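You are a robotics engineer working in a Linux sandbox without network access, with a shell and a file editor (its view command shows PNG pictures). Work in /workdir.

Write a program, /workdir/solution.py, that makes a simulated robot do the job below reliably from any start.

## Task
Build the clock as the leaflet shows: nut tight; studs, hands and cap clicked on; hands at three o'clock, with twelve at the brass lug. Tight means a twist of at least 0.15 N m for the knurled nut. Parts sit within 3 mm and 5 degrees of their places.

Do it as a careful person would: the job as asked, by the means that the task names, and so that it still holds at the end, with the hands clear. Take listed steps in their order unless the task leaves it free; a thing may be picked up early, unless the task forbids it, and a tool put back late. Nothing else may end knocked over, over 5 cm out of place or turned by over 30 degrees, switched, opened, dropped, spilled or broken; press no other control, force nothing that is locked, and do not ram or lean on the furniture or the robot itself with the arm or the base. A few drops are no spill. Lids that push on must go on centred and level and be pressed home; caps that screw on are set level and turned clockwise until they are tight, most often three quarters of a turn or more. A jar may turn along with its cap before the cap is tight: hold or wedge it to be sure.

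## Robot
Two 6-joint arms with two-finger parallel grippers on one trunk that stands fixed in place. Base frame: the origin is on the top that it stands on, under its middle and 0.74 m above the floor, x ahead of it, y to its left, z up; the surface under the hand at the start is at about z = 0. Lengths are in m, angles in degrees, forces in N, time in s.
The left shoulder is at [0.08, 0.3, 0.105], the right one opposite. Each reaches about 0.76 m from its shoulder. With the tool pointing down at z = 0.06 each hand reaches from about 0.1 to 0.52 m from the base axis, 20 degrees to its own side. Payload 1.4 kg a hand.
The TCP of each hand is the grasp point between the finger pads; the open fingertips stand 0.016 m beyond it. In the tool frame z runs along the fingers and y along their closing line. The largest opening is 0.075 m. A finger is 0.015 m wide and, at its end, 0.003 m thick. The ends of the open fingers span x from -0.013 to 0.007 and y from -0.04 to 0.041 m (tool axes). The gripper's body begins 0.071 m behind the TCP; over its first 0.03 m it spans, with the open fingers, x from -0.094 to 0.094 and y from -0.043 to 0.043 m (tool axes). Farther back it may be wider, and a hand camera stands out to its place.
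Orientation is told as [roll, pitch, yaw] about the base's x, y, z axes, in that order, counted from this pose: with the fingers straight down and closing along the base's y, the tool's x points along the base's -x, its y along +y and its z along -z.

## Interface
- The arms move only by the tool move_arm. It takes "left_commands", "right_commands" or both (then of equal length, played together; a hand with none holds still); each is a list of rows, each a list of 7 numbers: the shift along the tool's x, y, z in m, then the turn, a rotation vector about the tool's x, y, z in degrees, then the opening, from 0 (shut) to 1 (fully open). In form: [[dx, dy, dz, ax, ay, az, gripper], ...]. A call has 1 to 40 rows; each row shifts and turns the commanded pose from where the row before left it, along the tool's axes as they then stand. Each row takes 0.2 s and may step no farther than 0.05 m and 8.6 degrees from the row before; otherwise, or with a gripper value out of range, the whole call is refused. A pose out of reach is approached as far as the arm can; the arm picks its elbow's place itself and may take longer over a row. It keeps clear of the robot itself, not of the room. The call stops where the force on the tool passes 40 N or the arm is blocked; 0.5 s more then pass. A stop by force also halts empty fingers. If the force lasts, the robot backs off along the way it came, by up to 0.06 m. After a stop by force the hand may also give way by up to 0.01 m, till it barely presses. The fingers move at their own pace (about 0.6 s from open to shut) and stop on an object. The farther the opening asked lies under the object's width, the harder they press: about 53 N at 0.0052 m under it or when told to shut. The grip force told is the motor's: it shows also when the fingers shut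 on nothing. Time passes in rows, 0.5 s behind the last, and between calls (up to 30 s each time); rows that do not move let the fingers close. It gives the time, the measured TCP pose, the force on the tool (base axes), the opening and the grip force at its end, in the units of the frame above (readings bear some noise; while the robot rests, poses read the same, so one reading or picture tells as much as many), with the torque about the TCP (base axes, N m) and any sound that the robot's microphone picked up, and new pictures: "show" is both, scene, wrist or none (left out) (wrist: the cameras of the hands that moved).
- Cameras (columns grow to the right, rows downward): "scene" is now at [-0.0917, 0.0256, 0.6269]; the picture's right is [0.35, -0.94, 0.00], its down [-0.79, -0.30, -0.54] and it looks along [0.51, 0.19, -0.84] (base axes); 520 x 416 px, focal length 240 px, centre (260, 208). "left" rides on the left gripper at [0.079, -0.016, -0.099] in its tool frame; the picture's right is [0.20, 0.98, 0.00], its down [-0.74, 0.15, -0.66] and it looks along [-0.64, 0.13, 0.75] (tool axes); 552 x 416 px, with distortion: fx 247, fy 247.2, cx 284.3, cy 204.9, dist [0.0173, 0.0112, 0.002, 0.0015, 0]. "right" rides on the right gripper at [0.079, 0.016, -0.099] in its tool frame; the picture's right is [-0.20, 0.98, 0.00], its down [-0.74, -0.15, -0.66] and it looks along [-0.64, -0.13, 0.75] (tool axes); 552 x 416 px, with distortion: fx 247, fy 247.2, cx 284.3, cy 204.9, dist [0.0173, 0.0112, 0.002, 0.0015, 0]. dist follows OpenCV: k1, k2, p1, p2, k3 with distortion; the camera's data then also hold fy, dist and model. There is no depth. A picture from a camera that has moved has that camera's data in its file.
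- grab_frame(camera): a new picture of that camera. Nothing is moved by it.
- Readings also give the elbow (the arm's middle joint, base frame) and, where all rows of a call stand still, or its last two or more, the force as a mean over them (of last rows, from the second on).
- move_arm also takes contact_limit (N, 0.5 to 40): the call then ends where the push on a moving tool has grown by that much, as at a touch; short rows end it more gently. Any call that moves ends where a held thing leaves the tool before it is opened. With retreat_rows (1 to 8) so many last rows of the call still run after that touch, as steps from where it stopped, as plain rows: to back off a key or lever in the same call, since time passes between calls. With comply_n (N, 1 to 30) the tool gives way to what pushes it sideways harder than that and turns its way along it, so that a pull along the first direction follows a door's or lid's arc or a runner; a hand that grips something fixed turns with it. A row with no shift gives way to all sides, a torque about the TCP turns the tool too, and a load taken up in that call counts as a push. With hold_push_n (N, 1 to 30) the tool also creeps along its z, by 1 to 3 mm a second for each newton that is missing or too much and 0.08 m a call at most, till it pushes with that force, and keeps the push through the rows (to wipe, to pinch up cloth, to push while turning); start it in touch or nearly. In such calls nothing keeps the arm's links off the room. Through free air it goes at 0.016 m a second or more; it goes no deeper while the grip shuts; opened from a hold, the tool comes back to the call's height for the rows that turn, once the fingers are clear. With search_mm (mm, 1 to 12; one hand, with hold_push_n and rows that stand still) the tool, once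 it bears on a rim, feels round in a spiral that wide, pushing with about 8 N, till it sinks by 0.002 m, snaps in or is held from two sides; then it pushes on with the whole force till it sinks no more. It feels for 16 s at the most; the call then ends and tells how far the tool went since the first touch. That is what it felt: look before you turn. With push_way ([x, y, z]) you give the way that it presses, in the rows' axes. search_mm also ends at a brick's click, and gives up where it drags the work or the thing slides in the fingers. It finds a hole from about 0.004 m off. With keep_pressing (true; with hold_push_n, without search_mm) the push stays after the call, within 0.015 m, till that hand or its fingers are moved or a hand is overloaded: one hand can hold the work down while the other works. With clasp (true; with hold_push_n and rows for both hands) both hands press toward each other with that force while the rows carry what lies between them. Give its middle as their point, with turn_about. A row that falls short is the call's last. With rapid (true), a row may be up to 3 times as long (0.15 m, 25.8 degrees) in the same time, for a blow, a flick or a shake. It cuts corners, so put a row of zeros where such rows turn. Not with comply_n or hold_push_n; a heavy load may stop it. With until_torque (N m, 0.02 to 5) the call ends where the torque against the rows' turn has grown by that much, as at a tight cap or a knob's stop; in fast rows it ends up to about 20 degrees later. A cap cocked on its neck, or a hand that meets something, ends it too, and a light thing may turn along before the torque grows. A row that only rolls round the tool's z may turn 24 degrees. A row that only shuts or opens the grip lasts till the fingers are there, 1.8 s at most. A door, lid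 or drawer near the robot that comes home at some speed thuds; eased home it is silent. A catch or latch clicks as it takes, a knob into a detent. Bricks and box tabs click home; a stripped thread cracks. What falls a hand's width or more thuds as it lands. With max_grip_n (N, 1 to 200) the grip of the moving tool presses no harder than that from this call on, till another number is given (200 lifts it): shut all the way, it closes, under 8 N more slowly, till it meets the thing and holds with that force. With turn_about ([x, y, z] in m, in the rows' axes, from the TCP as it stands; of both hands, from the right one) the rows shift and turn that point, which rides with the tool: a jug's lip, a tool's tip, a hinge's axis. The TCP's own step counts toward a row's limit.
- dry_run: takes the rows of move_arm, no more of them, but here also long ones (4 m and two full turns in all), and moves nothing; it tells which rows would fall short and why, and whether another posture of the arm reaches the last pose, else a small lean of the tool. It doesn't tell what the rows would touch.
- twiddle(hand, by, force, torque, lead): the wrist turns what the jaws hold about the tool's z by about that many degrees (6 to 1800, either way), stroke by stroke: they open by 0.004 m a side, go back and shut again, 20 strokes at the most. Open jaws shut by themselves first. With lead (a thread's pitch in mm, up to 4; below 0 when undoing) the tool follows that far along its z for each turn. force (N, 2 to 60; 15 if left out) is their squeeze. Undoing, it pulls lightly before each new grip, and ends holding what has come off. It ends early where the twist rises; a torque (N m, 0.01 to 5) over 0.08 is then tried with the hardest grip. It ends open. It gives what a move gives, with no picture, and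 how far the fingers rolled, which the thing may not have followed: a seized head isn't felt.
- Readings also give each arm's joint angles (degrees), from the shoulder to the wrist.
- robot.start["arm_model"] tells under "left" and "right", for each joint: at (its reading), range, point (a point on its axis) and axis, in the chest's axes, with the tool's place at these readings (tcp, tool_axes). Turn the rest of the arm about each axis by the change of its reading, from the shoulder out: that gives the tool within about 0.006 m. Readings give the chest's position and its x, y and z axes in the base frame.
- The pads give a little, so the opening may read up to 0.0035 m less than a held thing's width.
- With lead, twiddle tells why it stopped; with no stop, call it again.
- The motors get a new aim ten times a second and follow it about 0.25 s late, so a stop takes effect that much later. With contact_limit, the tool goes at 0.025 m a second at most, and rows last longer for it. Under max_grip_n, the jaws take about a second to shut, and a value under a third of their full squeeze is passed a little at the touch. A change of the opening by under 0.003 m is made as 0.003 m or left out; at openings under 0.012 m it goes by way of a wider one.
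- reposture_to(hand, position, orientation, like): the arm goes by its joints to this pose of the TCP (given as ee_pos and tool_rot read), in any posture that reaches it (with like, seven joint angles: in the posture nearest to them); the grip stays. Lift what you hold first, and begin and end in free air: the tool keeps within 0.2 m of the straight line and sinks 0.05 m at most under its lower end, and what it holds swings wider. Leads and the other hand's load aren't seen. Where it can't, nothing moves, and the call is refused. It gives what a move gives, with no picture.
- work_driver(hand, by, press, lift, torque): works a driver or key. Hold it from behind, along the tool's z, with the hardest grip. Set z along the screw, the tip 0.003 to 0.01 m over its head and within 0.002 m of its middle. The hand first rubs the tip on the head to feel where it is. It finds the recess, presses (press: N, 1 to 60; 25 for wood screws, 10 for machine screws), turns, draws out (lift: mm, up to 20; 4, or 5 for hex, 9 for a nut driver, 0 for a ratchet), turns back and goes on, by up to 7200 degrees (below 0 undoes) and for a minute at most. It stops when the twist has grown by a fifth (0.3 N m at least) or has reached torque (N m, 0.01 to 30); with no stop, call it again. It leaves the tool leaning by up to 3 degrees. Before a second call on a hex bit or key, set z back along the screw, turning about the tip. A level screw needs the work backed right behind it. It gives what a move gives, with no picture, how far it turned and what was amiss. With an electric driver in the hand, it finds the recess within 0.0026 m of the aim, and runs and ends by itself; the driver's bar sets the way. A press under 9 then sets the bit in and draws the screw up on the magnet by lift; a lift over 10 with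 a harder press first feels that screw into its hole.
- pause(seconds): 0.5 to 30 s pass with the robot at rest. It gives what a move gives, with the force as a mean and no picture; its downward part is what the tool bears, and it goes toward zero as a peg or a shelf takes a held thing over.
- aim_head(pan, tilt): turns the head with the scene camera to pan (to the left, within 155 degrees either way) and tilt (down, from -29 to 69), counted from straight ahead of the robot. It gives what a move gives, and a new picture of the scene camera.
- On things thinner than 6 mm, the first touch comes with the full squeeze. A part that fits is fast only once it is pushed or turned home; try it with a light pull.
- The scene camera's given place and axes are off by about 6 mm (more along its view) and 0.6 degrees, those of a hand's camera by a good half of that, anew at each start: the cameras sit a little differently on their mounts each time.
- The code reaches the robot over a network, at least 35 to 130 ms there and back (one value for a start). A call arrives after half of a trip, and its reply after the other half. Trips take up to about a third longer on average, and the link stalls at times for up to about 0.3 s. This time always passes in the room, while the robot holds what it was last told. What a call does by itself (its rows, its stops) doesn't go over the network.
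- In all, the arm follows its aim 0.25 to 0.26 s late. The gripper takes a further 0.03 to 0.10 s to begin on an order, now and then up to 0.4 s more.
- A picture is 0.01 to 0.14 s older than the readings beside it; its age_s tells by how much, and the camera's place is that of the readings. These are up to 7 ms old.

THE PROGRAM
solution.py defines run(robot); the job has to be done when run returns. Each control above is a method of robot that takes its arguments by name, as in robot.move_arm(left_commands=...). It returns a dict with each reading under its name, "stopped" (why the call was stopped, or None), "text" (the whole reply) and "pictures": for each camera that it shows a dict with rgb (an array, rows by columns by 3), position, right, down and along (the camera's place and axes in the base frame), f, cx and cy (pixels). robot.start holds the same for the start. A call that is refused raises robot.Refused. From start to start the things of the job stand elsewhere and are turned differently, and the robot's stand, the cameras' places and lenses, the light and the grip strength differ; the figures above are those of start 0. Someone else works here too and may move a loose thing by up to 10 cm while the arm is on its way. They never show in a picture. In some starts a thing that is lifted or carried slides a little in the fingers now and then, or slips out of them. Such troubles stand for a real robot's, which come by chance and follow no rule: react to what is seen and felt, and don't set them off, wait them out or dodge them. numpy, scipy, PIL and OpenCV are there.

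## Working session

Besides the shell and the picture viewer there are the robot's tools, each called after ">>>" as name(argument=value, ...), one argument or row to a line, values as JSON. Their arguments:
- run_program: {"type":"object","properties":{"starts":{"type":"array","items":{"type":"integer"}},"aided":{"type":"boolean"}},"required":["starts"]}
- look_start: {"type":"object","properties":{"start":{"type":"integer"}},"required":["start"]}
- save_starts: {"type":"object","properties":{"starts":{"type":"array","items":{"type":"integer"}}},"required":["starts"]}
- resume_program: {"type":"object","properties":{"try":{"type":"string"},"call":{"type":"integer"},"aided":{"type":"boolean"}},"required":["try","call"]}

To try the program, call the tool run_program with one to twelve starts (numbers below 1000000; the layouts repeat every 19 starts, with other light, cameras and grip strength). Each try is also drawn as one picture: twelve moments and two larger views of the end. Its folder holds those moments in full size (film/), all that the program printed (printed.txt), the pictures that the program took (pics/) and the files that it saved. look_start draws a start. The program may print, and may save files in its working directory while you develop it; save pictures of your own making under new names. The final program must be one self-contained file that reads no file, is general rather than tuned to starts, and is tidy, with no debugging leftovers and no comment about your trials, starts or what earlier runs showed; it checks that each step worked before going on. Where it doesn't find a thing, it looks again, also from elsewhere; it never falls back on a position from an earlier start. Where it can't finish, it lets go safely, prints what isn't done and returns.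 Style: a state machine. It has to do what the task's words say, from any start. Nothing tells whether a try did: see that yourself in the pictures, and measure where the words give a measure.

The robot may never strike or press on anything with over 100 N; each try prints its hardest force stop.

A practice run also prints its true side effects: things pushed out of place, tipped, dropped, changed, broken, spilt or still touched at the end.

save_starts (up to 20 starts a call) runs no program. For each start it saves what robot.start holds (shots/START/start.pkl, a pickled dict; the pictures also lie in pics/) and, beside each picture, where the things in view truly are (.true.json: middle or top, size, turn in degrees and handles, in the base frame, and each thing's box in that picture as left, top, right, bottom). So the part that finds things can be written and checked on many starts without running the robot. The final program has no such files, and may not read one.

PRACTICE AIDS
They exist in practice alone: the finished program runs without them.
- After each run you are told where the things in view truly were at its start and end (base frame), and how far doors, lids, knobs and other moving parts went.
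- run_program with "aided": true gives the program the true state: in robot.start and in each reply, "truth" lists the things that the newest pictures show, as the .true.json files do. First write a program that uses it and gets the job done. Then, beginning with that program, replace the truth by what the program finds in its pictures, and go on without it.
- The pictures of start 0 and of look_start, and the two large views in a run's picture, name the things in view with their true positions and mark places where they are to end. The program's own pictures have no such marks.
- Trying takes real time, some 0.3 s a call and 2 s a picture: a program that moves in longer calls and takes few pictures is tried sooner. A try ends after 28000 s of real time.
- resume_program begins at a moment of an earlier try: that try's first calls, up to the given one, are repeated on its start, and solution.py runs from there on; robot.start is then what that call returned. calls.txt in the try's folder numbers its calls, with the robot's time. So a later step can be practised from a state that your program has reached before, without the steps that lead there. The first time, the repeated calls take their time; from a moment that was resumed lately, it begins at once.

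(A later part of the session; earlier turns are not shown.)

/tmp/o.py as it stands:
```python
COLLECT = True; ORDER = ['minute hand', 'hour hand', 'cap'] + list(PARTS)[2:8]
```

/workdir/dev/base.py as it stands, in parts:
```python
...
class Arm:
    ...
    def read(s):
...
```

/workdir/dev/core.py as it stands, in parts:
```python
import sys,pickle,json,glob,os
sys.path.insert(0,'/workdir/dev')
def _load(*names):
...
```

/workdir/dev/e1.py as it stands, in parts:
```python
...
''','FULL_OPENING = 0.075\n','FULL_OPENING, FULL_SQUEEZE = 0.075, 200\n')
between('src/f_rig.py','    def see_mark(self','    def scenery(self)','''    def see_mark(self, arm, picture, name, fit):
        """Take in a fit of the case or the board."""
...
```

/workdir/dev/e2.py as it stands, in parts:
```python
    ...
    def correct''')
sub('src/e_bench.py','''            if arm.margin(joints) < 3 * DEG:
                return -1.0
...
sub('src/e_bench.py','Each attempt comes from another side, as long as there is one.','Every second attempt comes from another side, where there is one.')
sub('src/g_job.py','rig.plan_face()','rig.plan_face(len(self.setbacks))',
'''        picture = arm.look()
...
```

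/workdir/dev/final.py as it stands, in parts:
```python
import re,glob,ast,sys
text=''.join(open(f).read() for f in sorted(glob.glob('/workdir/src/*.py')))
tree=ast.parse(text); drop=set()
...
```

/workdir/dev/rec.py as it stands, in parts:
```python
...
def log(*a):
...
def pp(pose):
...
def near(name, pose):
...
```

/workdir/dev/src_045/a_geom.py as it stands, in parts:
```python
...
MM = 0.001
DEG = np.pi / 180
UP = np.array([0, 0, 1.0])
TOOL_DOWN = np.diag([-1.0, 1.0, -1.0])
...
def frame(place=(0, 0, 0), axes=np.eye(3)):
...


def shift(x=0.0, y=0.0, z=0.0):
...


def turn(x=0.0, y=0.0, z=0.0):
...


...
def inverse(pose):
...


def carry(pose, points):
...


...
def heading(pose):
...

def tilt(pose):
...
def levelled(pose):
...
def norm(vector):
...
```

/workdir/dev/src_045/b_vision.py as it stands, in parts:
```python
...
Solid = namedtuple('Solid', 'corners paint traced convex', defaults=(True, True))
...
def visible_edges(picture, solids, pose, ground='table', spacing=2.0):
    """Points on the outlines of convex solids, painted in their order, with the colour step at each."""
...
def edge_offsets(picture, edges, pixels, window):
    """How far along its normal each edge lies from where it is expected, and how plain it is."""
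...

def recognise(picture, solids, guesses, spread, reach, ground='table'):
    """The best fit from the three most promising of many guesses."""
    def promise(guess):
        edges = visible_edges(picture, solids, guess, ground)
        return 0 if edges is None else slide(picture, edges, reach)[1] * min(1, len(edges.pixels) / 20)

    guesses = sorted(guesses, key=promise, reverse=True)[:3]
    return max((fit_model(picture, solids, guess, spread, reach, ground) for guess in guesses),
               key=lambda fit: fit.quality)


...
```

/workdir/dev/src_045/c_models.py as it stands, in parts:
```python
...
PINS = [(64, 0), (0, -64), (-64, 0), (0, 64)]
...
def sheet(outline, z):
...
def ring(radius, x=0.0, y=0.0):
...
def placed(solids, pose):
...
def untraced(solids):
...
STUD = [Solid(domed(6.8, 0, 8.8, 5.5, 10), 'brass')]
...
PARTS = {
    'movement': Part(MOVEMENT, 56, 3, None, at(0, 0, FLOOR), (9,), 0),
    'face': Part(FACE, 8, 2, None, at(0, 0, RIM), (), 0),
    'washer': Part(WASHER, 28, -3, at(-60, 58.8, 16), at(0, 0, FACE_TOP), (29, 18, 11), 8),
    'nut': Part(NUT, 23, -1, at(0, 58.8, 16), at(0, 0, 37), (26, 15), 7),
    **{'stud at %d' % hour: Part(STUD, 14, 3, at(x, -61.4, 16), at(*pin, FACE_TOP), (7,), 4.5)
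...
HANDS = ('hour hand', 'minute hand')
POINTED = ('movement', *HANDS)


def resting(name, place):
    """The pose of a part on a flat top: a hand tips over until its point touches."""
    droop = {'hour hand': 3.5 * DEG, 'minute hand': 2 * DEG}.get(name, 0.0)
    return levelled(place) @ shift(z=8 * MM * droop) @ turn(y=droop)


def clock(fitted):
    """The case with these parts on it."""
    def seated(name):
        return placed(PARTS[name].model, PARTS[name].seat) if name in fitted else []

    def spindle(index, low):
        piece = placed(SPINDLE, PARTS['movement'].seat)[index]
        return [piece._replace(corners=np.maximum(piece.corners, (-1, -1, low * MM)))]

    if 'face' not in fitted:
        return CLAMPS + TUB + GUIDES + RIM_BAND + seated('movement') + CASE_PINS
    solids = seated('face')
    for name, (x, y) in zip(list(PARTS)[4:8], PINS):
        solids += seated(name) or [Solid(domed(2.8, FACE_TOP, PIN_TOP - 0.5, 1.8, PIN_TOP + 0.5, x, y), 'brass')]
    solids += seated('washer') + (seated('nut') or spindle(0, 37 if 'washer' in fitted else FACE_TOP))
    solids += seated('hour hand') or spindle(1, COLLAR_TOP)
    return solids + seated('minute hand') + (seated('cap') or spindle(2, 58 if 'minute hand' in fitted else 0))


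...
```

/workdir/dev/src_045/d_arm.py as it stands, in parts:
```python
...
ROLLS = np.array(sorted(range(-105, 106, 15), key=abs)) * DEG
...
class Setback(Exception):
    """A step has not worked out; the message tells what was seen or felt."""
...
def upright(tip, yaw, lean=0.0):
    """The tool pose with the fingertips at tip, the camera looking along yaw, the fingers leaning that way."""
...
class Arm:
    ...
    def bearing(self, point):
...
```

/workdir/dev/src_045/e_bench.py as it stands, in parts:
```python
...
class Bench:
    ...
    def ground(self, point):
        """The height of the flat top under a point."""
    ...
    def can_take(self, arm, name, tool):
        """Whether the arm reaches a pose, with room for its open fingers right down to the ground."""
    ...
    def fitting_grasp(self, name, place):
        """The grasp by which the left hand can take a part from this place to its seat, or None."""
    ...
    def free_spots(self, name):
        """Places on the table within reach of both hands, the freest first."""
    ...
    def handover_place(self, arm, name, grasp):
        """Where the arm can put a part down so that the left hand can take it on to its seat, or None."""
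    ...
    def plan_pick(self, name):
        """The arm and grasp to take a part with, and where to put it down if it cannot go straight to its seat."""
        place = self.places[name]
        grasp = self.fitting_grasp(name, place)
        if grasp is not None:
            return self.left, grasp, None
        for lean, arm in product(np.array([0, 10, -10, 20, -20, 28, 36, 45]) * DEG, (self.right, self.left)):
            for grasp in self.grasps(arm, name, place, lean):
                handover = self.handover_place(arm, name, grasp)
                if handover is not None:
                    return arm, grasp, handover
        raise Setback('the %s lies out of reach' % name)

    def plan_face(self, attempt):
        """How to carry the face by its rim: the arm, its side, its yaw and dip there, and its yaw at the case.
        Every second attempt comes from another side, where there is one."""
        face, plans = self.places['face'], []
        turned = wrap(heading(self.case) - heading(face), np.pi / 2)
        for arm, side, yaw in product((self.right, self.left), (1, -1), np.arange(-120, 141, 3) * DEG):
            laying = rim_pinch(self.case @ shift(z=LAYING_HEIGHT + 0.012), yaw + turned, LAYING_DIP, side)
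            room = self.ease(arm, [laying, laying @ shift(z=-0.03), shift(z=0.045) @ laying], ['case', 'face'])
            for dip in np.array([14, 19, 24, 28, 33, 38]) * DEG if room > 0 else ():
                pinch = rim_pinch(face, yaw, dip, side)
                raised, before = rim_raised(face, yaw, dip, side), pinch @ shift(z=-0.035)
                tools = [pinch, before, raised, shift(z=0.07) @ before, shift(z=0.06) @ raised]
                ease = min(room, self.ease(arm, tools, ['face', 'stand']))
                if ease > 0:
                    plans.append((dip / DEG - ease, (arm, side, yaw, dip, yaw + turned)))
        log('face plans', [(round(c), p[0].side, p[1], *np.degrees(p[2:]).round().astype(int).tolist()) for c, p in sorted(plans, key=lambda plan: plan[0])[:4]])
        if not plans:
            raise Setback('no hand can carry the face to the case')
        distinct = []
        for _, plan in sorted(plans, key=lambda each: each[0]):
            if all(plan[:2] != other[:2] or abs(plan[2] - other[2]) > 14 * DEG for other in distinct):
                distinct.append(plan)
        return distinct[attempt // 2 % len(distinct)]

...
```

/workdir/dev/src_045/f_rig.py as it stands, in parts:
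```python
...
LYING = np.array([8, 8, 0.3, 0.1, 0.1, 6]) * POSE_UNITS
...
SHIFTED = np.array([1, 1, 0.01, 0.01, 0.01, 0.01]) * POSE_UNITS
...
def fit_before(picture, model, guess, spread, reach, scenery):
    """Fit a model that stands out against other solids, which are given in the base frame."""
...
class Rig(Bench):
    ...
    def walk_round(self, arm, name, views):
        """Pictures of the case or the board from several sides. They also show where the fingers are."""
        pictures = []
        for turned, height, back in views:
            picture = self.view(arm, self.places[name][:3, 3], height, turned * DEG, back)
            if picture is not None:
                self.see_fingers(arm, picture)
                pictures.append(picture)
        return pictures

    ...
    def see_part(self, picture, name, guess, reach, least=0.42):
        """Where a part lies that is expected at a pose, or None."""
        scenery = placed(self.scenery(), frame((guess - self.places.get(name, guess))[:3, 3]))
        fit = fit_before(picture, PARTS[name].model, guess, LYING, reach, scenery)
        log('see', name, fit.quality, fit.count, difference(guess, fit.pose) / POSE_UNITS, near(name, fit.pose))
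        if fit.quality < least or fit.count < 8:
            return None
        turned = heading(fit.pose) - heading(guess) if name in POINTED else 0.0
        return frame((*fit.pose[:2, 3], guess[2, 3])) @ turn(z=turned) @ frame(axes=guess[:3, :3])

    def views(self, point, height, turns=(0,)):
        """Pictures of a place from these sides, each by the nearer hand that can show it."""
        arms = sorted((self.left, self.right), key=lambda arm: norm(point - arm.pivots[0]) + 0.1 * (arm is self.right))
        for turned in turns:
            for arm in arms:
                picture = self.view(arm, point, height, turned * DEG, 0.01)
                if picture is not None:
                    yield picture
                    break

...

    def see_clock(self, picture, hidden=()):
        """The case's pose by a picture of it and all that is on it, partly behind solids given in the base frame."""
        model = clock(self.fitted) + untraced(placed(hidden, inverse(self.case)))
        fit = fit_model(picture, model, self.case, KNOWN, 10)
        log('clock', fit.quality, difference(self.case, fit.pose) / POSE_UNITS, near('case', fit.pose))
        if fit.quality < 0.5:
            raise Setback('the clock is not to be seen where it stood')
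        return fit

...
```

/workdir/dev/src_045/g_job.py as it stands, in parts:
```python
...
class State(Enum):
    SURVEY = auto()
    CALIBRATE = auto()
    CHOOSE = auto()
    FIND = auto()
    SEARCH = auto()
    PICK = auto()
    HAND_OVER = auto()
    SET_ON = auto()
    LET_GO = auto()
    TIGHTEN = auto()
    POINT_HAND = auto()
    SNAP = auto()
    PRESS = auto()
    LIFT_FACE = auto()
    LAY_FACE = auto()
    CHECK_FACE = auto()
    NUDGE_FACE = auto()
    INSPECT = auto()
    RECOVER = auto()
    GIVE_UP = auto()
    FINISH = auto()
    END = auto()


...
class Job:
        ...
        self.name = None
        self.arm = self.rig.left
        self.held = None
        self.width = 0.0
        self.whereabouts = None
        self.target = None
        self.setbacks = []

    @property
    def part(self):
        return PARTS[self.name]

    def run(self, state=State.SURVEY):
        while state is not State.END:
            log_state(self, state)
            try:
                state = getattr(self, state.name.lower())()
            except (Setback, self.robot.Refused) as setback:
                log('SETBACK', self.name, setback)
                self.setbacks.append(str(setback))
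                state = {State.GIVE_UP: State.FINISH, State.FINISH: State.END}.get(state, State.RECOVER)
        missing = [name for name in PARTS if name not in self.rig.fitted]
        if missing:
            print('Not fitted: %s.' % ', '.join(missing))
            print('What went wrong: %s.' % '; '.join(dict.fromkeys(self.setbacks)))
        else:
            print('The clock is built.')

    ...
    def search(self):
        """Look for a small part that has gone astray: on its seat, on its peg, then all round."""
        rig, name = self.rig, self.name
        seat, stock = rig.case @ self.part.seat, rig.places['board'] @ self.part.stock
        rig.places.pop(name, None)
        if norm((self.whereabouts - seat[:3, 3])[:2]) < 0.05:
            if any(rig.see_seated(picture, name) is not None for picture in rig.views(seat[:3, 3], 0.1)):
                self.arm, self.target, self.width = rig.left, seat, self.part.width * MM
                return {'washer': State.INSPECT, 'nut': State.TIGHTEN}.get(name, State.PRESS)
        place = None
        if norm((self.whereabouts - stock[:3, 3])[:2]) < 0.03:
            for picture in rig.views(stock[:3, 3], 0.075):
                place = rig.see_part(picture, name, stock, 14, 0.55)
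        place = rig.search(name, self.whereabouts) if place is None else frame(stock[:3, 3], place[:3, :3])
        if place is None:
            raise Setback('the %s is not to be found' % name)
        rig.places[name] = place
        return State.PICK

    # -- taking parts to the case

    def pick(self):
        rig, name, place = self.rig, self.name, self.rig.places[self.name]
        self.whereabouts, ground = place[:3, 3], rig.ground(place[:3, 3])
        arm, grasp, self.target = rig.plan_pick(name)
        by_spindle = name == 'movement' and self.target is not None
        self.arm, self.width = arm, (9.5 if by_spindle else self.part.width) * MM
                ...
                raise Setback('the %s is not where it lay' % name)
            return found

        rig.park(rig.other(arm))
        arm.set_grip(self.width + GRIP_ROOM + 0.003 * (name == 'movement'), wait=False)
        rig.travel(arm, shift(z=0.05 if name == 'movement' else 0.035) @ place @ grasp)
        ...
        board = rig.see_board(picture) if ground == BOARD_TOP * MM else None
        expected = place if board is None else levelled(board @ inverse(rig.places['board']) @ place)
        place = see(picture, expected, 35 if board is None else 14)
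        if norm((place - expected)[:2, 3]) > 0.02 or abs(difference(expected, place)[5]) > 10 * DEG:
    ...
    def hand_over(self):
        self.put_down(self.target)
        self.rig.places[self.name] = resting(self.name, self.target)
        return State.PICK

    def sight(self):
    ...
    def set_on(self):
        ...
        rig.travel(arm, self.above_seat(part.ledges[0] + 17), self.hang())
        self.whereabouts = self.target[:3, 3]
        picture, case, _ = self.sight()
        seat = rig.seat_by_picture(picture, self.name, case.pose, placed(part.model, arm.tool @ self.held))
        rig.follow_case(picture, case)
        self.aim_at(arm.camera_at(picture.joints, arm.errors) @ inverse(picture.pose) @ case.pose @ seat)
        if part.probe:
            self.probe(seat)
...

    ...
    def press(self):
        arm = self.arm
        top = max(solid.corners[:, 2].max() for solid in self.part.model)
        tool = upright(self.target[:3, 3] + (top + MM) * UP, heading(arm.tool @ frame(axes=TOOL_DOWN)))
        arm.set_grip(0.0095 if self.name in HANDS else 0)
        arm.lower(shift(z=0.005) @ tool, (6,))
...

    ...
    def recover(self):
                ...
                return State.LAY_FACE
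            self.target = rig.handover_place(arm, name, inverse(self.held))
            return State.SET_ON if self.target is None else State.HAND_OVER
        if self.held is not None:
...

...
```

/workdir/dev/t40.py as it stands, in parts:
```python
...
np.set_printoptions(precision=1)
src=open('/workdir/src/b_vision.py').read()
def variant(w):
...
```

```bash
cd /workdir/dev && cat sub.py && cat > /tmp/ed.py <<'E'
import sys; sys.path.insert(0,'/workdir/dev')
def sub(f,a,b):
    p='/workdir/src/'+f; s=open(p).read(); assert s.count(a)==1,(f,a,s.count(a)); open(p,'w').write(s.replace(a,b))
sub('b_vision.py','''


def recognise(''','''

def support(picture, solids, pose):
    """How much more of a model's outline lies right on plain edges than would by chance."""
    edges = visible_edges(picture, solids, pose)
    if edges is None:
        return 0.0
    offsets, plain = edge_offsets(picture, edges, edges.pixels, 1.5)
    return float(np.sum(np.minimum(1.5 * plain, 1) * np.exp(-0.5 * (offsets / 0.6) ** 2) - 0.3))


def recognise(''')
sub('c_models.py','''POINTED = ('movement', *HANDS)
''','''POINTED = ('movement', *HANDS)
STUDS = tuple(name for name, part in PARTS.items() if part.model is STUD)
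BORES = {'nut': 0, 'cap': 2.3, **dict.fromkeys(STUDS, 3.1)}
"""The parts that can topple, with the radius of the bore that marks their underside."""


def middle_of(name):
    return UP * max(solid.corners[:, 2].max() for solid in PARTS[name].model) / 2


def toppled(name, point, yaw, tip):
    """The pose of a part with its middle above a point of a flat top, tipped by this angle toward yaw."""
    pose = turn(z=yaw) @ turn(y=tip) @ frame(-middle_of(name))
    return frame(point - UP * carry(pose, PARTS[name].model[0].corners)[:, 2].min()) @ pose
''')
sub('c_models.py',"zip(list(PARTS)[4:8], PINS)","zip(STUDS, PINS)")
sub('e_bench.py','''        place = self.places[name]
        grasp = self.fitting_grasp(name, place)
''','''        place = self.places[name]
        if name in BORES and tilt(place) > 45 * DEG:
            return self.plan_righting(name)
        grasp = self.fitting_grasp(name, place)
''')
sub('e_bench.py','''    def plan_face(''','''    def plan_righting(self, name):
        """The same for a toppled part: taken and put down with the fingers leaning opposite ways, it tips over
        toward upright. Where it lies too awkwardly for that, it is first moved to a free spot."""
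        place = self.places[name]
        middle, toward = carry(place, middle_of(name)), np.arctan2(place[1, 2], place[0, 2])
        for swing, extra, arm, sense in product((60 * DEG, 0), np.array([5, 0, 10, -8, 18, 26, 34, -20]) * DEG,
                                                (self.left, self.right), (1, -1)):
            lean = extra - sense * swing / 2
            for yaw in arm.bearing(middle) + ROLLS if tilt(place) > 135 * DEG else [toward + np.pi * (sense < 0)]:
                tool = upright(middle, yaw, lean) @ shift(z=3 * MM)
                if not self.can_take(arm, name, tool):
                    continue
                for spot, roll in product(self.free_spots(name), ROLLS):
                    put = upright(spot + 10 * MM * UP, arm.bearing(spot) + roll, lean + sense * swing) @ shift(z=3 * MM)
                    if self.can_take(arm, name, put):
                        log('righting', arm.side, swing / DEG, lean / DEG, yaw / DEG, spot / MM, roll / DEG)
                        return arm, inverse(place) @ tool, put @ inverse(tool) @ place
        raise Setback('the %s has toppled where no hand gets at it' % name)

    def plan_face(''')
sub('f_rig.py','''        fit = fit_before(picture, PARTS[name].model, guess, LYING, reach, scenery)
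        log('see', name''','''        fit = fit_before(picture, placed(PARTS[name].model, inverse(levelled(guess)) @ guess), levelled(guess), LYING,
                         reach, scenery)
        log('see', name''')
sub('f_rig.py','''    def views(self, point, height, turns=(0,)):''','''    def views(self, point, height, turns=(0,), back=0.01):''')
sub('f_rig.py','''turned * DEG, 0.01)''','''turned * DEG, back)''')
sub('f_rig.py','''    def see_clock(''','''    def see_lie(self, name):
        """The pose of a part that may have toppled, by which of its lies best explains views from three sides."""
        place = self.places[name]
        point, scenery = place[:3, 3], self.scenery()
        lies = [place, toppled(name, point, 0, np.pi)]
        lies += [toppled(name, point, yaw, 88 * DEG) for yaw in np.arange(0, 360, 15) * DEG]
        scores = np.zeros(len(lies))
        for picture in self.views(point, point[2] + 0.06, (0, 100, -100), 0.05):
            scores[0] += 2
            for i, pose in enumerate(lies):
                model, ray = PARTS[name].model, picture.pose[:3, 3] - point
                if BORES[name] and pose[:3, 2] @ ray < -0.2 * norm(ray):
                    model = model + [Solid(sheet(ring(BORES[name]), 0), 'dark')]
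                model = placed(model, frame(-point) @ pose)
                found = fit_before(picture, model, frame(point), SHIFTED * 8, 10, scenery).pose
                scores[i] += support(picture, untraced(placed(scenery, inverse(found))) + model, found)
            log('LIEPIC', name, pp(place))
        log('lie', name, scores[:2], scores[2:].max(), 15 * scores[2:].argmax(), scores[2:][(scores[2:].argmax() + 12) % 24], near(name, place))
        return lies[scores.argmax()]

    def see_clock(''')
sub('g_job.py','''    SEARCH = auto()
''','''    SEARCH = auto()
    EXAMINE = auto()
''')
sub('g_job.py','''        rig.places[name] = place
        return State.PICK
''','''        rig.places[name] = place
        return State.EXAMINE

    def examine(self):
        """After a mishap, see whether a part on the table or the board still stands upright."""
        place = self.rig.places[self.name]
        if self.setbacks and self.name in BORES and place[2, 3] < self.rig.ground(place[:3, 3]) + 2 * MM:
            self.rig.places[self.name] = self.rig.see_lie(self.name)
        return State.PICK
''')
sub('g_job.py','''        expected = place if board is None else levelled(board @ inverse(rig.places['board']) @ place)
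''','''        flat = levelled(place if board is None else board @ inverse(rig.places['board']) @ levelled(place))
        expected = flat @ inverse(levelled(place)) @ place
''')
sub('g_job.py','''        self.rig.places[self.name] = resting(self.name, self.target)
        return State.PICK
''','''        self.whereabouts = self.target[:3, 3]
        if tilt(self.target) > 10 * DEG:
            raise Setback('the %s had toppled and has been turned over' % self.name)
        self.rig.places[self.name] = resting(self.name, self.target)
        return State.EXAMINE
''')
sub('g_job.py','''        top = max(solid.corners[:, 2].max() for solid in self.part.model)
        tool = upright(self.target[:3, 3] + (top + MM) * UP, heading(arm.tool @ frame(axes=TOOL_DOWN)))
''','''        top = self.target[:3, 3] + 2 * middle_of(self.name)
        tool = upright(top + MM * UP, heading(arm.tool @ frame(axes=TOOL_DOWN)))
''')
sub('g_job.py','''                log('SETBACK', self.name, setback)
''','''                log('SETBACK', self.name, setback)
                print('Setback: %s.' % setback)
''')
E
python /tmp/ed.py; cat rec.py | head -70
```

```text
def sub(f,*pairs):
    f='/workdir/'+f; s=open(f).read()
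    for a,b in zip(pairs[::2],pairs[1::2]):
        assert s.count(a)==1,(f,s.count(a),a); s=s.replace(a,b)
    open(f,'w').write(s)
def between(f,a,b,new):
    f='/workdir/'+f; s=open(f).read(); i=s.index(a); j=s.index(b,i) if b else len(s); open(f,'w').write(s[:i]+new+s[j:])

# ---- development recorder
import pickle, traceback, os
np.set_printoptions(suppress=True, linewidth=200, precision=2)
_LOG, _CALLS, _FITS, _MOVES = [], [], [], []
_BASE = [0]
def ncall(): return _BASE[0] + len(_CALLS)
def log(*a):
    _LOG.append('[%d] ' % ncall() + ' '.join(('%.2f' % x) if isinstance(x, float) else str(x) for x in a))
def pp(pose):
    return '%s %s' % ((pose[:3, 3] / MM).round(1), Rotation.from_matrix(pose[:3, :3]).as_euler('xyz', degrees=True).round(1))
def true_pose(name, i=0):
    t = ROBOT.truth[name][i]
    return frame(np.r_[t['centre'][:2], t['foot_top_z'][0]]) @ turn(z=t['yaw'] * DEG)
def truth(name):
    return [(t['centre'], t['yaw'], t['tilt'], t['foot_top_z']) for t in ROBOT.truth.get(name, [])]
def state(arm, tag=''):
    r = arm.reply; s = arm.side
    log(tag, s, 'tip', (tip_of(arm.tool) / MM).round(1), 'F', r[s + '_force'], 'T', r[s + '_ft_torque'], 'open %.1f' % (r[s + '_opening'] / MM), r[s + '_finger_force'])
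class Recorder:
    def __init__(self, robot):
        self._r = robot; self.start = robot.start; self.Refused = robot.Refused; self.truth = {}; self._see(robot.start)
    def _see(self, reply):
        names = {}
        for t in reply.get('truth') or []: names.setdefault(t['name'], []).append(t)
        self.truth.update(names)
    def __getattr__(self, name):
        def call(**kw):
            reply = getattr(self._r, name)(**kw); self._see(reply)
            slim = {k: v for k, v in reply.items() if k != 'pictures'}
            slim['pictures'] = {c: {k: v for k, v in p.items() if k != 'rgb'} for c, p in (reply.get('pictures') or {}).items()}
            _CALLS.append((name, kw, slim))
            extra = [l for l in reply.get('text', '').split('\n') if l and not l.startswith(('heard: none', 'time_s', 'left_', 'right_', 'chest', 'head pan', 'stopped: None', 'stops so far', 'left joints allow', 'right joints allow'))]
            if extra and name not in ('grab_frame', 'aim_head'): log('  ~', name, ' | '.join(extra)[:330])
            return reply
        return call
_fit_model = fit_model
def fit_model(picture, solids, guess, spread, *a, **k):
    fit = _fit_model(picture, solids, guess, spread, *a, **k)
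    _FITS.append(dict(call=picture.call, pose=picture.pose, cover=[c.astype(np.float32) for c in picture.cover] , solids=solids, guess=guess, spread=spread, a=a, k=k, fit=fit))
    return fit
_init = Picture.__init__
def _new_init(self, data):
    _init(self, data); self.call = ncall()
Picture.__init__ = _new_init
_LOOKS = {}
_arm_look = Arm.look
def _new_look(self):
    p = _arm_look(self); _LOOKS[ncall()] = dict(pose=p.pose, cover=[c.astype(np.float32) for c in p.cover], tool=self.tool, opening=self.opening); return p
Arm.look = _new_look
_NAMES = {'washer': 'washer', 'nut': 'knurled nut', 'hour hand': 'hour hand', 'minute hand': 'minute hand', 'cap': 'centre cap', 'movement': 'clock movement', 'face': 'poured clock face', 'case': 'clock case', 'board': 'peg board'}
def near(name, pose):
    ts = ROBOT.truth.get(_NAMES.get(name, 'hour stud'), [])
    if not ts: return ''
    t = min(ts, key=lambda t: norm(np.array(t['centre'][:2]) - pose[:2, 3])); return 'T<%s %s %s %s>' % ((np.array(t['centre']) * 1000).round(), t['yaw'], t['tilt'], (np.array(t['foot_top_z']) * 1000).round())
log_arm = state
class _P(pickle.Pickler):
    def persistent_id(self, o):
        if o is ROBOT: return 'robot'
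        if isinstance(o, type) and o.__name__ in ('Job', 'Rig', 'Arm', 'Calibration'): return o.__name__
        if isinstance(o, dict) and 'pictures' in o and 'time_s' in o: return ('reply', {k: v for k, v in o.items() if k != 'pictures'})
    def reducer_override(self, o):
        if type(o).__name__ in ('Job', 'Rig', 'Arm', 'Calibration'): return object.__new__, (type(o),), o.__dict__
        return NotImplemented
class _U(pickle.Unpickler):
    def persistent_load(self, i): return ROBOT if i == 'robot' else i[1] if isinstance(i, tuple) else globals()[i]
def log_state(job, st):
    log('=====', st.name, job.name, 't=%.0f' % max(a.reply['time_s'] for a in (job.rig.left, job.rig.right)))
    with open('ck_%d_%s.pkl' % (ncall(), st.name), 'wb') as f: _P(f).dump((job, st.name, ncall(), ROBOT.truth))
    open('log.txt', 'w').write('\n'.join(_LOG) + '\n')
```

```bash
cd /workdir/dev && python - <<'E'
from sub import *
sub('src/g_job.py','''        if tilt(self.target) > 10 * DEG:
            raise''','''        if self.righting:
            raise''','''    def run(self, state''','''    @property
    def righting(self):
        return self.target is not None and tilt(self.target) > 10 * DEG

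    def run(self, state''','''            self.target = rig.handover_place(arm, name, inverse(self.held))
''','''            if not self.righting:
                self.target = rig.handover_place(arm, name, inverse(self.held))
''')
E
cd /workdir; echo "COLLECT = False; ORDER = ['stud at 12','cap','stud at 3','stud at 6','nut']" > /tmp/o.py; dev/build.sh /tmp/o.py dev/drops.py
```

```text
(no output)
```

>>> run_program(
  starts=[71,72,73,75,77,78],
  aided=true,
)

```text
start 71: the program ran to its end; ended at 1423 s after 901 calls; force stops 0; side effects: none; picture: runs/048_start71/film.png
truly, at the start (base frame, m): clock movement middle [0.476, 0.007, 0.027], turned 138.0 degrees; poured clock face middle [0.328, 0.367, 0.034], turned -105.0 degrees; washer middle [0.307, 0.006, 0.018], turned -74.0 degrees; knurled nut middle [0.324, -0.052, 0.019], turned -74.0 degrees; hour hand middle [0.271, -0.012, 0.019], turned -74.0 degrees; minute hand middle [0.255, -0.103, 0.019], turned 16.0 degrees; drying puck middle [0.328, 0.367, 0.015], turned -125.0 degrees; clock case middle [0.357, 0.15, 0.021], turned -90.0 degrees; long frame rail middle [0.332, 0.505, 0.011], turned 0.0 degrees; short frame rail middle [0.332, 0.554, 0.011], turned 0.0 degrees; peg board middle [0.268, -0.068, 0.01], turned -74.0 degrees; long frame rail middle [0.332, 0.603, 0.011], turned 0.0 degrees; short frame rail middle [0.332, 0.652, 0.011], turned 0.0 degrees; clock leaflet middle [0.666, 0.025, 0.133], turned -88.0 degrees
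truly, at the end (base frame, m): clock movement middle [0.476, 0.007, 0.027], turned 138.0 degrees; poured clock face middle [0.328, 0.367, 0.034], turned -105.0 degrees; washer middle [0.307, 0.006, 0.018], turned -74.0 degrees; knurled nut middle [0.311, 0.151, 0.018], turned 12.0 degrees; hour stud middle [0.227, -0.148, 0.022], turned -74.0 degrees; hour hand middle [0.271, -0.012, 0.019], turned -74.0 degrees; minute hand middle [0.255, -0.103, 0.019], turned 16.0 degrees; long frame rail middle [0.332, 0.505, 0.011], turned 0.0 degrees; short frame rail middle [0.332, 0.554, 0.011], turned 0.0 degrees; long frame rail middle [0.332, 0.603, 0.011], turned 0.0 degrees; short frame rail middle [0.332, 0.652, 0.011], turned 0.0 degrees; peg board middle [0.268, -0.068, 0.01], turned -74.0 degrees; back board middle [0.332, 0.83, 0.016], turned -90.0 degrees; clock case middle [0.357, 0.15, 0.021], turned -90.0 degrees
Setback: dropped on purpose.
Setback: dropped on purpose.
Setback: the cap had toppled and has been turned over.
Setback: the cap had toppled and has been turned over.
Setback: the cap had toppled and has been turned over.
Setback: the cap had toppled and has been turned over.
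Setback: the cap had toppled and has been turned over.
Setback: the cap had toppled and has been turned over.
Setback: the stud at 3 is not where it lay.
Setback: the stud at 3 had toppled and has been turned over.
Setback: the stud at 3 had toppled and has been turned over.
Setback: dropped on purpose.
Setback: dropped on purpose.
Setback: the stud at 6 is not where it lay.
Setback: the stud at 6 is not where it lay.
Setback: the stud at 6 is not where it lay.
Setback: the stud at 6 is not where it lay.
Setback: the stud at 6 had toppled and has been turned over.
Setback: the stud at 6 had toppled and has been turned over.
Setback: dropped on purpose.
Not fitted: movement, face, washer, nut, stud at 12, stud at 3, stud at 6, stud at 9, hour hand, minute hand, cap.
What went wrong: .

start 72: the program ran to its end; ended at 1269 s after 834 calls; force stops 0; side effects: none; picture: runs/048_start72/film.png
truly, at the start (base frame, m): clock movement middle [0.163, -0.226, 0.027], turned 16.0 degrees; poured clock face middle [0.283, 0.364, 0.034], turned -103.0 degrees; washer middle [0.329, -0.009, 0.018], turned -102.0 degrees; knurled nut middle [0.317, -0.068, 0.019], turned -102.0 degrees; hour stud middle [0.213, 0.021, 0.022], turned -102.0 degrees; hour stud middle [0.204, -0.022, 0.022], turned -102.0 degrees; hour stud middle [0.195, -0.065, 0.022], turned -102.0 degrees; hour stud middle [0.187, -0.108, 0.022], turned -102.0 degrees; hour hand middle [0.289, -0.008, 0.019], turned -102.0 degrees; minute hand middle [0.233, -0.081, 0.019], turned -12.0 degrees; clock case middle [0.307, 0.15, 0.021], turned -90.0 degrees; long frame rail middle [0.282, 0.505, 0.011], turned 0.0 degrees; clock leaflet middle [0.563, 0.092, 0.133], turned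 -81.0 degrees; short frame rail middle [0.282, 0.554, 0.011], turned 0.0 degrees; peg board middle [0.26, -0.056, 0.01], turned -102.0 degrees; long frame rail middle [0.282, 0.603, 0.011], turned 0.0 degrees
truly, at the end (base frame, m): clock movement middle [0.163, -0.226, 0.027], turned 16.0 degrees; poured clock face middle [0.283, 0.364, 0.034], turned -103.0 degrees; washer middle [0.326, -0.007, 0.018], turned -103.0 degrees; knurled nut middle [0.304, 0.166, 0.013], turned -66.0 degrees; hour stud middle [0.148, 0.108, 0.006], turned 149.0 degrees; hour stud middle [0.287, 0.147, 0.016], turned 122.0 degrees; hour stud middle [0.292, -0.088, 0.015], turned 77.0 degrees; hour stud middle [0.18, -0.102, 0.022], turned -103.0 degrees; hour hand middle [0.286, -0.004, 0.019], turned -103.0 degrees; minute hand middle [0.228, -0.076, 0.019], turned -14.0 degrees; centre cap middle [0.296, 0.123, 0.015], turned -150.0 degrees; long frame rail middle [0.282, 0.505, 0.011], turned 0.0 degrees; short frame rail middle [0.282, 0.554, 0.011], turned 0.0 degrees; long frame rail middle [0.282, 0.603, 0.011], turned 0.0 degrees; short frame rail middle [0.282, 0.652, 0.011], turned 0.0 degrees; peg board middle [0.255, -0.051, 0.01], turned -103.0 degrees
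Setback: dropped on purpose.
Setback: the stud at 12 had toppled and has been turned over.
Setback: the stud at 12 had toppled and has been turned over.
Setback: the stud at 12 had toppled and has been turned over.
Setback: the stud at 12 had toppled and has been turned over.
Setback: the stud at 12 had toppled and has been turned over.
Setback: the stud at 12 had toppled and has been turned over.
Setback: dropped on purpose.
Setback: dropped on purpose.
Setback: the stud at 3 had toppled and has been turned over.
Setback: the stud at 3 had toppled and has been turned over.
Setback: the stud at 3 had toppled and has been turned over.
Setback: the stud at 3 had toppled and has been turned over.
Setback: dropped on purpose.
Setback: the stud at 6 has toppled where no hand gets at it.
Setback: the stud at 6 has toppled where no hand gets at it.
Setback: the stud at 6 has toppled where no hand gets at it.
Setback: the stud at 6 has toppled where no hand gets at it.
Setback: the stud at 6 has toppled where no hand gets at it.
Setback: the stud at 6 has toppled where no hand gets at it.
Setback: dropped on purpose.
Not fitted: movement, face, washer, nut, stud at 12, stud at 3, stud at 6, stud at 9, hour hand, minute hand, cap.
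What went wrong: .

start 73: the program ran to its end; ended at 1271 s after 804 calls; force stops 0; side effects: none; picture: runs/048_start73/film.png
truly, at the start (base frame, m): clock movement middle [0.417, -0.027, 0.027], turned 163.0 degrees; poured clock face middle [0.372, 0.354, 0.034], turned -61.0 degrees; washer middle [0.268, -0.036, 0.018], turned -60.0 degrees; knurled nut middle [0.298, -0.088, 0.019], turned -60.0 degrees; hour stud middle [0.161, -0.09, 0.022], turned -60.0 degrees; hour stud middle [0.183, -0.128, 0.022], turned -60.0 degrees; hour stud middle [0.205, -0.166, 0.022], turned -60.0 degrees; hour stud middle [0.226, -0.205, 0.022], turned -60.0 degrees; hour hand middle [0.237, -0.062, 0.019], turned -60.0 degrees; minute hand middle [0.243, -0.153, 0.019], turned 30.0 degrees; drying puck middle [0.372, 0.354, 0.015], turned -81.0 degrees; clock case middle [0.357, 0.15, 0.021], turned -90.0 degrees; long frame rail middle [0.332, 0.505, 0.011], turned 0.0 degrees; peg board middle [0.247, -0.117, 0.01], turned -60.0 degrees; short frame rail middle [0.332, 0.554, 0.011], turned 0.0 degrees; clock leaflet middle [0.62, 0.068, 0.133], turned -92.0 degrees
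truly, at the end (base frame, m): clock movement middle [0.417, -0.027, 0.027], turned 163.0 degrees; poured clock face middle [0.372, 0.354, 0.034], turned -61.0 degrees; washer middle [0.268, -0.036, 0.018], turned -60.0 degrees; knurled nut middle [0.342, 0.149, 0.02], turned -138.0 degrees; hour stud middle [0.337, 0.143, 0.016], turned -53.0 degrees; hour stud middle [0.202, -0.027, 0.006], turned 36.0 degrees; hour stud middle [0.331, 0.167, 0.016], turned 26.0 degrees; hour stud middle [0.226, -0.205, 0.022], turned -60.0 degrees; hour hand middle [0.237, -0.062, 0.019], turned -60.0 degrees; minute hand middle [0.243, -0.154, 0.019], turned 30.0 degrees; long frame rail middle [0.332, 0.505, 0.011], turned 0.0 degrees; short frame rail middle [0.332, 0.554, 0.011], turned 0.0 degrees; long frame rail middle [0.332, 0.603, 0.011], turned 0.0 degrees; peg board middle [0.247, -0.117, 0.01], turned -60.0 degrees; short frame rail middle [0.332, 0.652, 0.011], turned 0.0 degrees; back board middle [0.332, 0.83, 0.016], turned -90.0 degrees
Setback: dropped on purpose.
Setback: the stud at 12 had toppled and has been turned over.
Setback: dropped on purpose.
Setback: the cap has toppled where no hand gets at it.
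Setback: the cap lies out of reach.
Setback: the cap lies out of reach.
Setback: the cap lies out of reach.
Setback: the cap lies out of reach.
Setback: the cap lies out of reach.
Setback: dropped on purpose.
Setback: the stud at 3 had toppled and has been turned over.
Setback: the stud at 3 had toppled and has been turned over.
Setback: the stud at 3 had toppled and has been turned over.
Setback: the stud at 3 had toppled and has been turned over.
Setback: the stud at 3 had toppled and has been turned over.
Setback: the stud at 3 had toppled and has been turned over.
Setback: dropped on purpose.
Setback: the stud at 6 had toppled and has been turned over.
Setback: dropped on purpose.
Not fitted: movement, face, washer, nut, stud at 12, stud at 3, stud at 6, stud at 9, hour hand, minute hand, cap.
What went wrong: .

start 75: the program ran to its end; ended at 1112 s after 657 calls; force stops 0; side effects: none; picture: runs/048_start75/film.png
truly, at the start (base frame, m): clock movement middle [0.394, -0.043, 0.027], turned 42.0 degrees; poured clock face middle [0.246, 0.358, 0.034], turned -64.0 degrees; washer middle [0.234, -0.012, 0.018], turned -105.0 degrees; knurled nut middle [0.218, -0.07, 0.019], turned -105.0 degrees; hour hand middle [0.194, -0.008, 0.019], turned -105.0 degrees; minute hand middle [0.133, -0.078, 0.019], turned -15.0 degrees; clock case middle [0.307, 0.15, 0.021], turned -90.0 degrees; clock leaflet middle [0.582, 0.173, 0.133], turned -94.0 degrees; long frame rail middle [0.282, 0.505, 0.011], turned 0.0 degrees; short frame rail middle [0.282, 0.554, 0.011], turned 0.0 degrees; long frame rail middle [0.282, 0.603, 0.011], turned 0.0 degrees; peg board middle [0.162, -0.054, 0.01], turned -105.0 degrees; short frame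 rail middle [0.282, 0.652, 0.011], turned 0.0 degrees
truly, at the end (base frame, m): clock movement middle [0.394, -0.043, 0.027], turned 42.0 degrees; poured clock face middle [0.246, 0.358, 0.034], turned -64.0 degrees; washer middle [0.234, -0.012, 0.018], turned -106.0 degrees; knurled nut middle [0.287, 0.148, 0.013], turned -124.0 degrees; hour stud middle [0.168, -0.029, 0.015], turned -160.0 degrees; hour hand middle [0.193, -0.008, 0.019], turned -106.0 degrees; minute hand middle [0.132, -0.077, 0.019], turned -16.0 degrees; centre cap middle [0.203, -0.152, 0.014], turned -19.0 degrees; long frame rail middle [0.282, 0.505, 0.011], turned 0.0 degrees; short frame rail middle [0.282, 0.554, 0.011], turned 0.0 degrees; long frame rail middle [0.282, 0.603, 0.011], turned 0.0 degrees; short frame rail middle [0.282, 0.652, 0.011], turned 0.0 degrees; peg board middle [0.161, -0.054, 0.01], turned -106.0 degrees; back board middle [0.282, 0.83, 0.016], turned -90.0 degrees; clock case middle [0.307, 0.15, 0.021], turned -90.0 degrees
Setback: dropped on purpose.
Setback: the stud at 12 has toppled where no hand gets at it.
Setback: the stud at 12 has toppled where no hand gets at it.
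Setback: the stud at 12 lies out of reach.
Setback: the stud at 12 has toppled where no hand gets at it.
Setback: the stud at 12 lies out of reach.
Setback: the stud at 12 has toppled where no hand gets at it.
Setback: dropped on purpose.
Setback: the cap is not where it lay.
Setback: the cap is not where it lay.
Setback: the cap is not where it lay.
Setback: the cap is not where it lay.
Setback: the cap is not where it lay.
Setback: the cap is not where it lay.
Setback: dropped on purpose.
Setback: the stud at 3 has toppled where no hand gets at it.
Setback: the stud at 3 has toppled where no hand gets at it.
Setback: the stud at 3 has toppled where no hand gets at it.
Setback: the stud at 3 has toppled where no hand gets at it.
Setback: the stud at 3 has toppled where no hand gets at it.
Setback: the stud at 3 has toppled where no hand gets at it.
Setback: dropped on purpose.
Setback: the stud at 6 has toppled where no hand gets at it.
Setback: the stud at 6 has toppled where no hand gets at it.
Setback: the stud at 6 has toppled where no hand gets at it.
Setback: the stud at 6 has toppled where no hand gets at it.
Setback: the stud at 6 has toppled where no hand gets at it.
Setback: the stud at 6 has toppled where no hand gets at it.
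Setback: dropped on purpose.
Not fitted: movement, face, washer, nut, stud at 12, stud at 3, stud at 6, stud at 9, hour hand, minute hand, cap.
What went wrong: .

start 77: the program ran to its end; ended at 1301 s after 805 calls; force stops 0; side effects: none; picture: runs/048_start77/film.png
truly, at the start (base frame, m): clock movement middle [0.462, -0.032, 0.027], turned 131.0 degrees; poured clock face middle [0.325, 0.348, 0.034], turned -82.0 degrees; washer middle [0.358, 0.006, 0.018], turned -83.0 degrees; knurled nut middle [0.365, -0.054, 0.019], turned -83.0 degrees; hour hand middle [0.319, -0.006, 0.019], turned -83.0 degrees; minute hand middle [0.289, -0.093, 0.019], turned 7.0 degrees; centre cap middle [0.372, -0.113, 0.021], turned -83.0 degrees; drying puck middle [0.325, 0.348, 0.015], turned -102.0 degrees; clock case middle [0.357, 0.15, 0.021], turned -90.0 degrees; long frame rail middle [0.332, 0.505, 0.011], turned 0.0 degrees; peg board middle [0.307, -0.06, 0.01], turned -83.0 degrees; short frame rail middle [0.332, 0.554, 0.011], turned 0.0 degrees; clock leaflet middle [0.676, 0.197, 0.133], turned -91.0 degrees; long frame rail middle [0.332, 0.603, 0.011], turned 0.0 degrees; short frame rail middle [0.332, 0.652, 0.011], turned 0.0 degrees
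truly, at the end (base frame, m): clock movement middle [0.462, -0.032, 0.027], turned 131.0 degrees; poured clock face middle [0.325, 0.348, 0.034], turned -82.0 degrees; washer middle [0.358, 0.006, 0.018], turned -83.0 degrees; knurled nut middle [0.329, -0.003, 0.018], turned 17.0 degrees; hour stud middle [0.232, -0.036, 0.015], turned 161.0 degrees; hour stud middle [0.338, 0.147, 0.016], turned -43.0 degrees; hour stud middle [0.193, 0.113, 0.006], turned 29.0 degrees; hour stud middle [0.253, -0.133, 0.022], turned -83.0 degrees; hour hand middle [0.313, -0.005, 0.019], turned -100.0 degrees; minute hand middle [0.289, -0.093, 0.019], turned 7.0 degrees; centre cap middle [0.337, 0.148, 0.026], turned 4.0 degrees; long frame rail middle [0.332, 0.505, 0.011], turned 0.0 degrees; short frame rail middle [0.332, 0.554, 0.011], turned 0.0 degrees; long frame rail middle [0.332, 0.603, 0.011], turned 0.0 degrees; short frame rail middle [0.332, 0.652, 0.011], turned 0.0 degrees; peg board middle [0.307, -0.06, 0.01], turned -83.0 degrees
Setback: dropped on purpose.
Setback: dropped on purpose.
Setback: the cap had toppled and has been turned over.
Setback: the fingers did not close on the stud at 3.
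Setback: the stud at 3 has toppled where no hand gets at it.
Setback: the stud at 3 is not where it lay.
Setback: the stud at 3 is not where it lay.
Setback: the stud at 3 is not where it lay.
Setback: the stud at 3 has toppled where no hand gets at it.
Setback: the stud at 3 has toppled where no hand gets at it.
Setback: dropped on purpose.
Setback: the stud at 6 had toppled and has been turned over.
Setback: the stud at 6 had toppled and has been turned over.
Setback: the stud at 6 had toppled and has been turned over.
Setback: the stud at 6 had toppled and has been turned over.
Setback: the stud at 6 had toppled and has been turned over.
Setback: the stud at 6 had toppled and has been turned over.
Setback: dropped on purpose.
Setback: the nut has toppled where no hand gets at it.
Setback: the nut lies out of reach.
Setback: the nut has toppled where no hand gets at it.
Setback: the nut lies out of reach.
Setback: the nut lies out of reach.
Setback: the nut lies out of reach.
Not fitted: movement, face, washer, nut, stud at 12, stud at 3, stud at 6, stud at 9, hour hand, minute hand, cap.
What went wrong: .

start 78: the program ran to its end; ended at 1185 s after 720 calls; force stops 0; side effects: none; picture: runs/048_start78/film.png
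truly, at the start (base frame, m): clock movement middle [0.462, -0.09, 0.027], turned -168.0 degrees; poured clock face middle [0.338, 0.364, 0.034], turned -79.0 degrees; washer middle [0.311, 0.012, 0.018], turned -97.0 degrees; knurled nut middle [0.304, -0.048, 0.019], turned -97.0 degrees; hour stud middle [0.187, -0.011, 0.022], turned -97.0 degrees; hour stud middle [0.182, -0.055, 0.022], turned -97.0 degrees; hour stud middle [0.176, -0.098, 0.022], turned -97.0 degrees; hour hand middle [0.27, 0.01, 0.019], turned -97.0 degrees; minute hand middle [0.22, -0.068, 0.019], turned -7.0 degrees; drying puck middle [0.338, 0.364, 0.015], turned -99.0 degrees; clock case middle [0.357, 0.15, 0.021], turned -90.0 degrees; clock leaflet middle [0.621, 0.205, 0.133], turned -81.0 degrees; long frame rail middle [0.332, 0.505, 0.011], turned 0.0 degrees; short frame rail middle [0.332, 0.554, 0.011], turned 0.0 degrees; peg board middle [0.245, -0.04, 0.01], turned -97.0 degrees; long frame rail middle [0.332, 0.603, 0.011], turned 0.0 degrees
truly, at the end (base frame, m): clock movement middle [0.462, -0.09, 0.027], turned -168.0 degrees; poured clock face middle [0.338, 0.364, 0.034], turned -79.0 degrees; washer middle [0.311, 0.012, 0.018], turned -97.0 degrees; knurled nut middle [0.338, 0.149, 0.013], turned 165.0 degrees; hour stud middle [0.174, -0.018, 0.015], turned 159.0 degrees; hour stud middle [0.205, 0.014, 0.015], turned -74.0 degrees; hour stud middle [0.196, -0.045, 0.014], turned -150.0 degrees; hour stud middle [0.176, -0.098, 0.022], turned -97.0 degrees; hour hand middle [0.27, 0.01, 0.019], turned -97.0 degrees; minute hand middle [0.213, -0.067, 0.015], turned 6.0 degrees; long frame rail middle [0.332, 0.505, 0.011], turned 0.0 degrees; short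 frame rail middle [0.332, 0.554, 0.011], turned 0.0 degrees; long frame rail middle [0.332, 0.603, 0.011], turned 0.0 degrees; short frame rail middle [0.332, 0.652, 0.011], turned 0.0 degrees; peg board middle [0.245, -0.04, 0.01], turned -97.0 degrees; back board middle [0.332, 0.83, 0.016], turned -90.0 degrees
Setback: dropped on purpose.
Setback: the stud at 12 lies out of reach.
Setback: the stud at 12 lies out of reach.
Setback: the stud at 12 has toppled where no hand gets at it.
Setback: the stud at 12 lies out of reach.
Setback: the stud at 12 has toppled where no hand gets at it.
Setback: the stud at 12 has toppled where no hand gets at it.
Setback: dropped on purpose.
Setback: the fingers did not close on the cap.
Setback: the cap had toppled and has been turned over.
Setback: the cap had toppled and has been turned over.
Setback: the left hand was stopped in row 6 (left hand): the held thing left the tool.
Setback: the cap lies out of reach.
Setback: the cap is not where it lay.
Setback: dropped on purpose.
Setback: the stud at 3 has toppled where no hand gets at it.
Setback: the stud at 3 is not where it lay.
Setback: the fingers did not close on the stud at 3.
Setback: the fingers did not close on the stud at 3.
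Setback: the fingers did not close on the stud at 3.
Setback: the fingers did not close on the stud at 3.
Setback: dropped on purpose.
Setback: the stud at 6 has toppled where no hand gets at it.
Setback: the stud at 6 has toppled where no hand gets at it.
Setback: the stud at 6 has toppled where no hand gets at it.
Setback: the stud at 6 has toppled where no hand gets at it.
Setback: the stud at 6 has toppled where no hand gets at it.
Setback: the stud at 6 has toppled where no hand gets at it.
Setback: dropped on purpose.
Not fitted: movement, face, washer, nut, stud at 12, stud at 3, stud at 6, stud at 9, hour hand, minute hand, cap.
What went wrong: .
```

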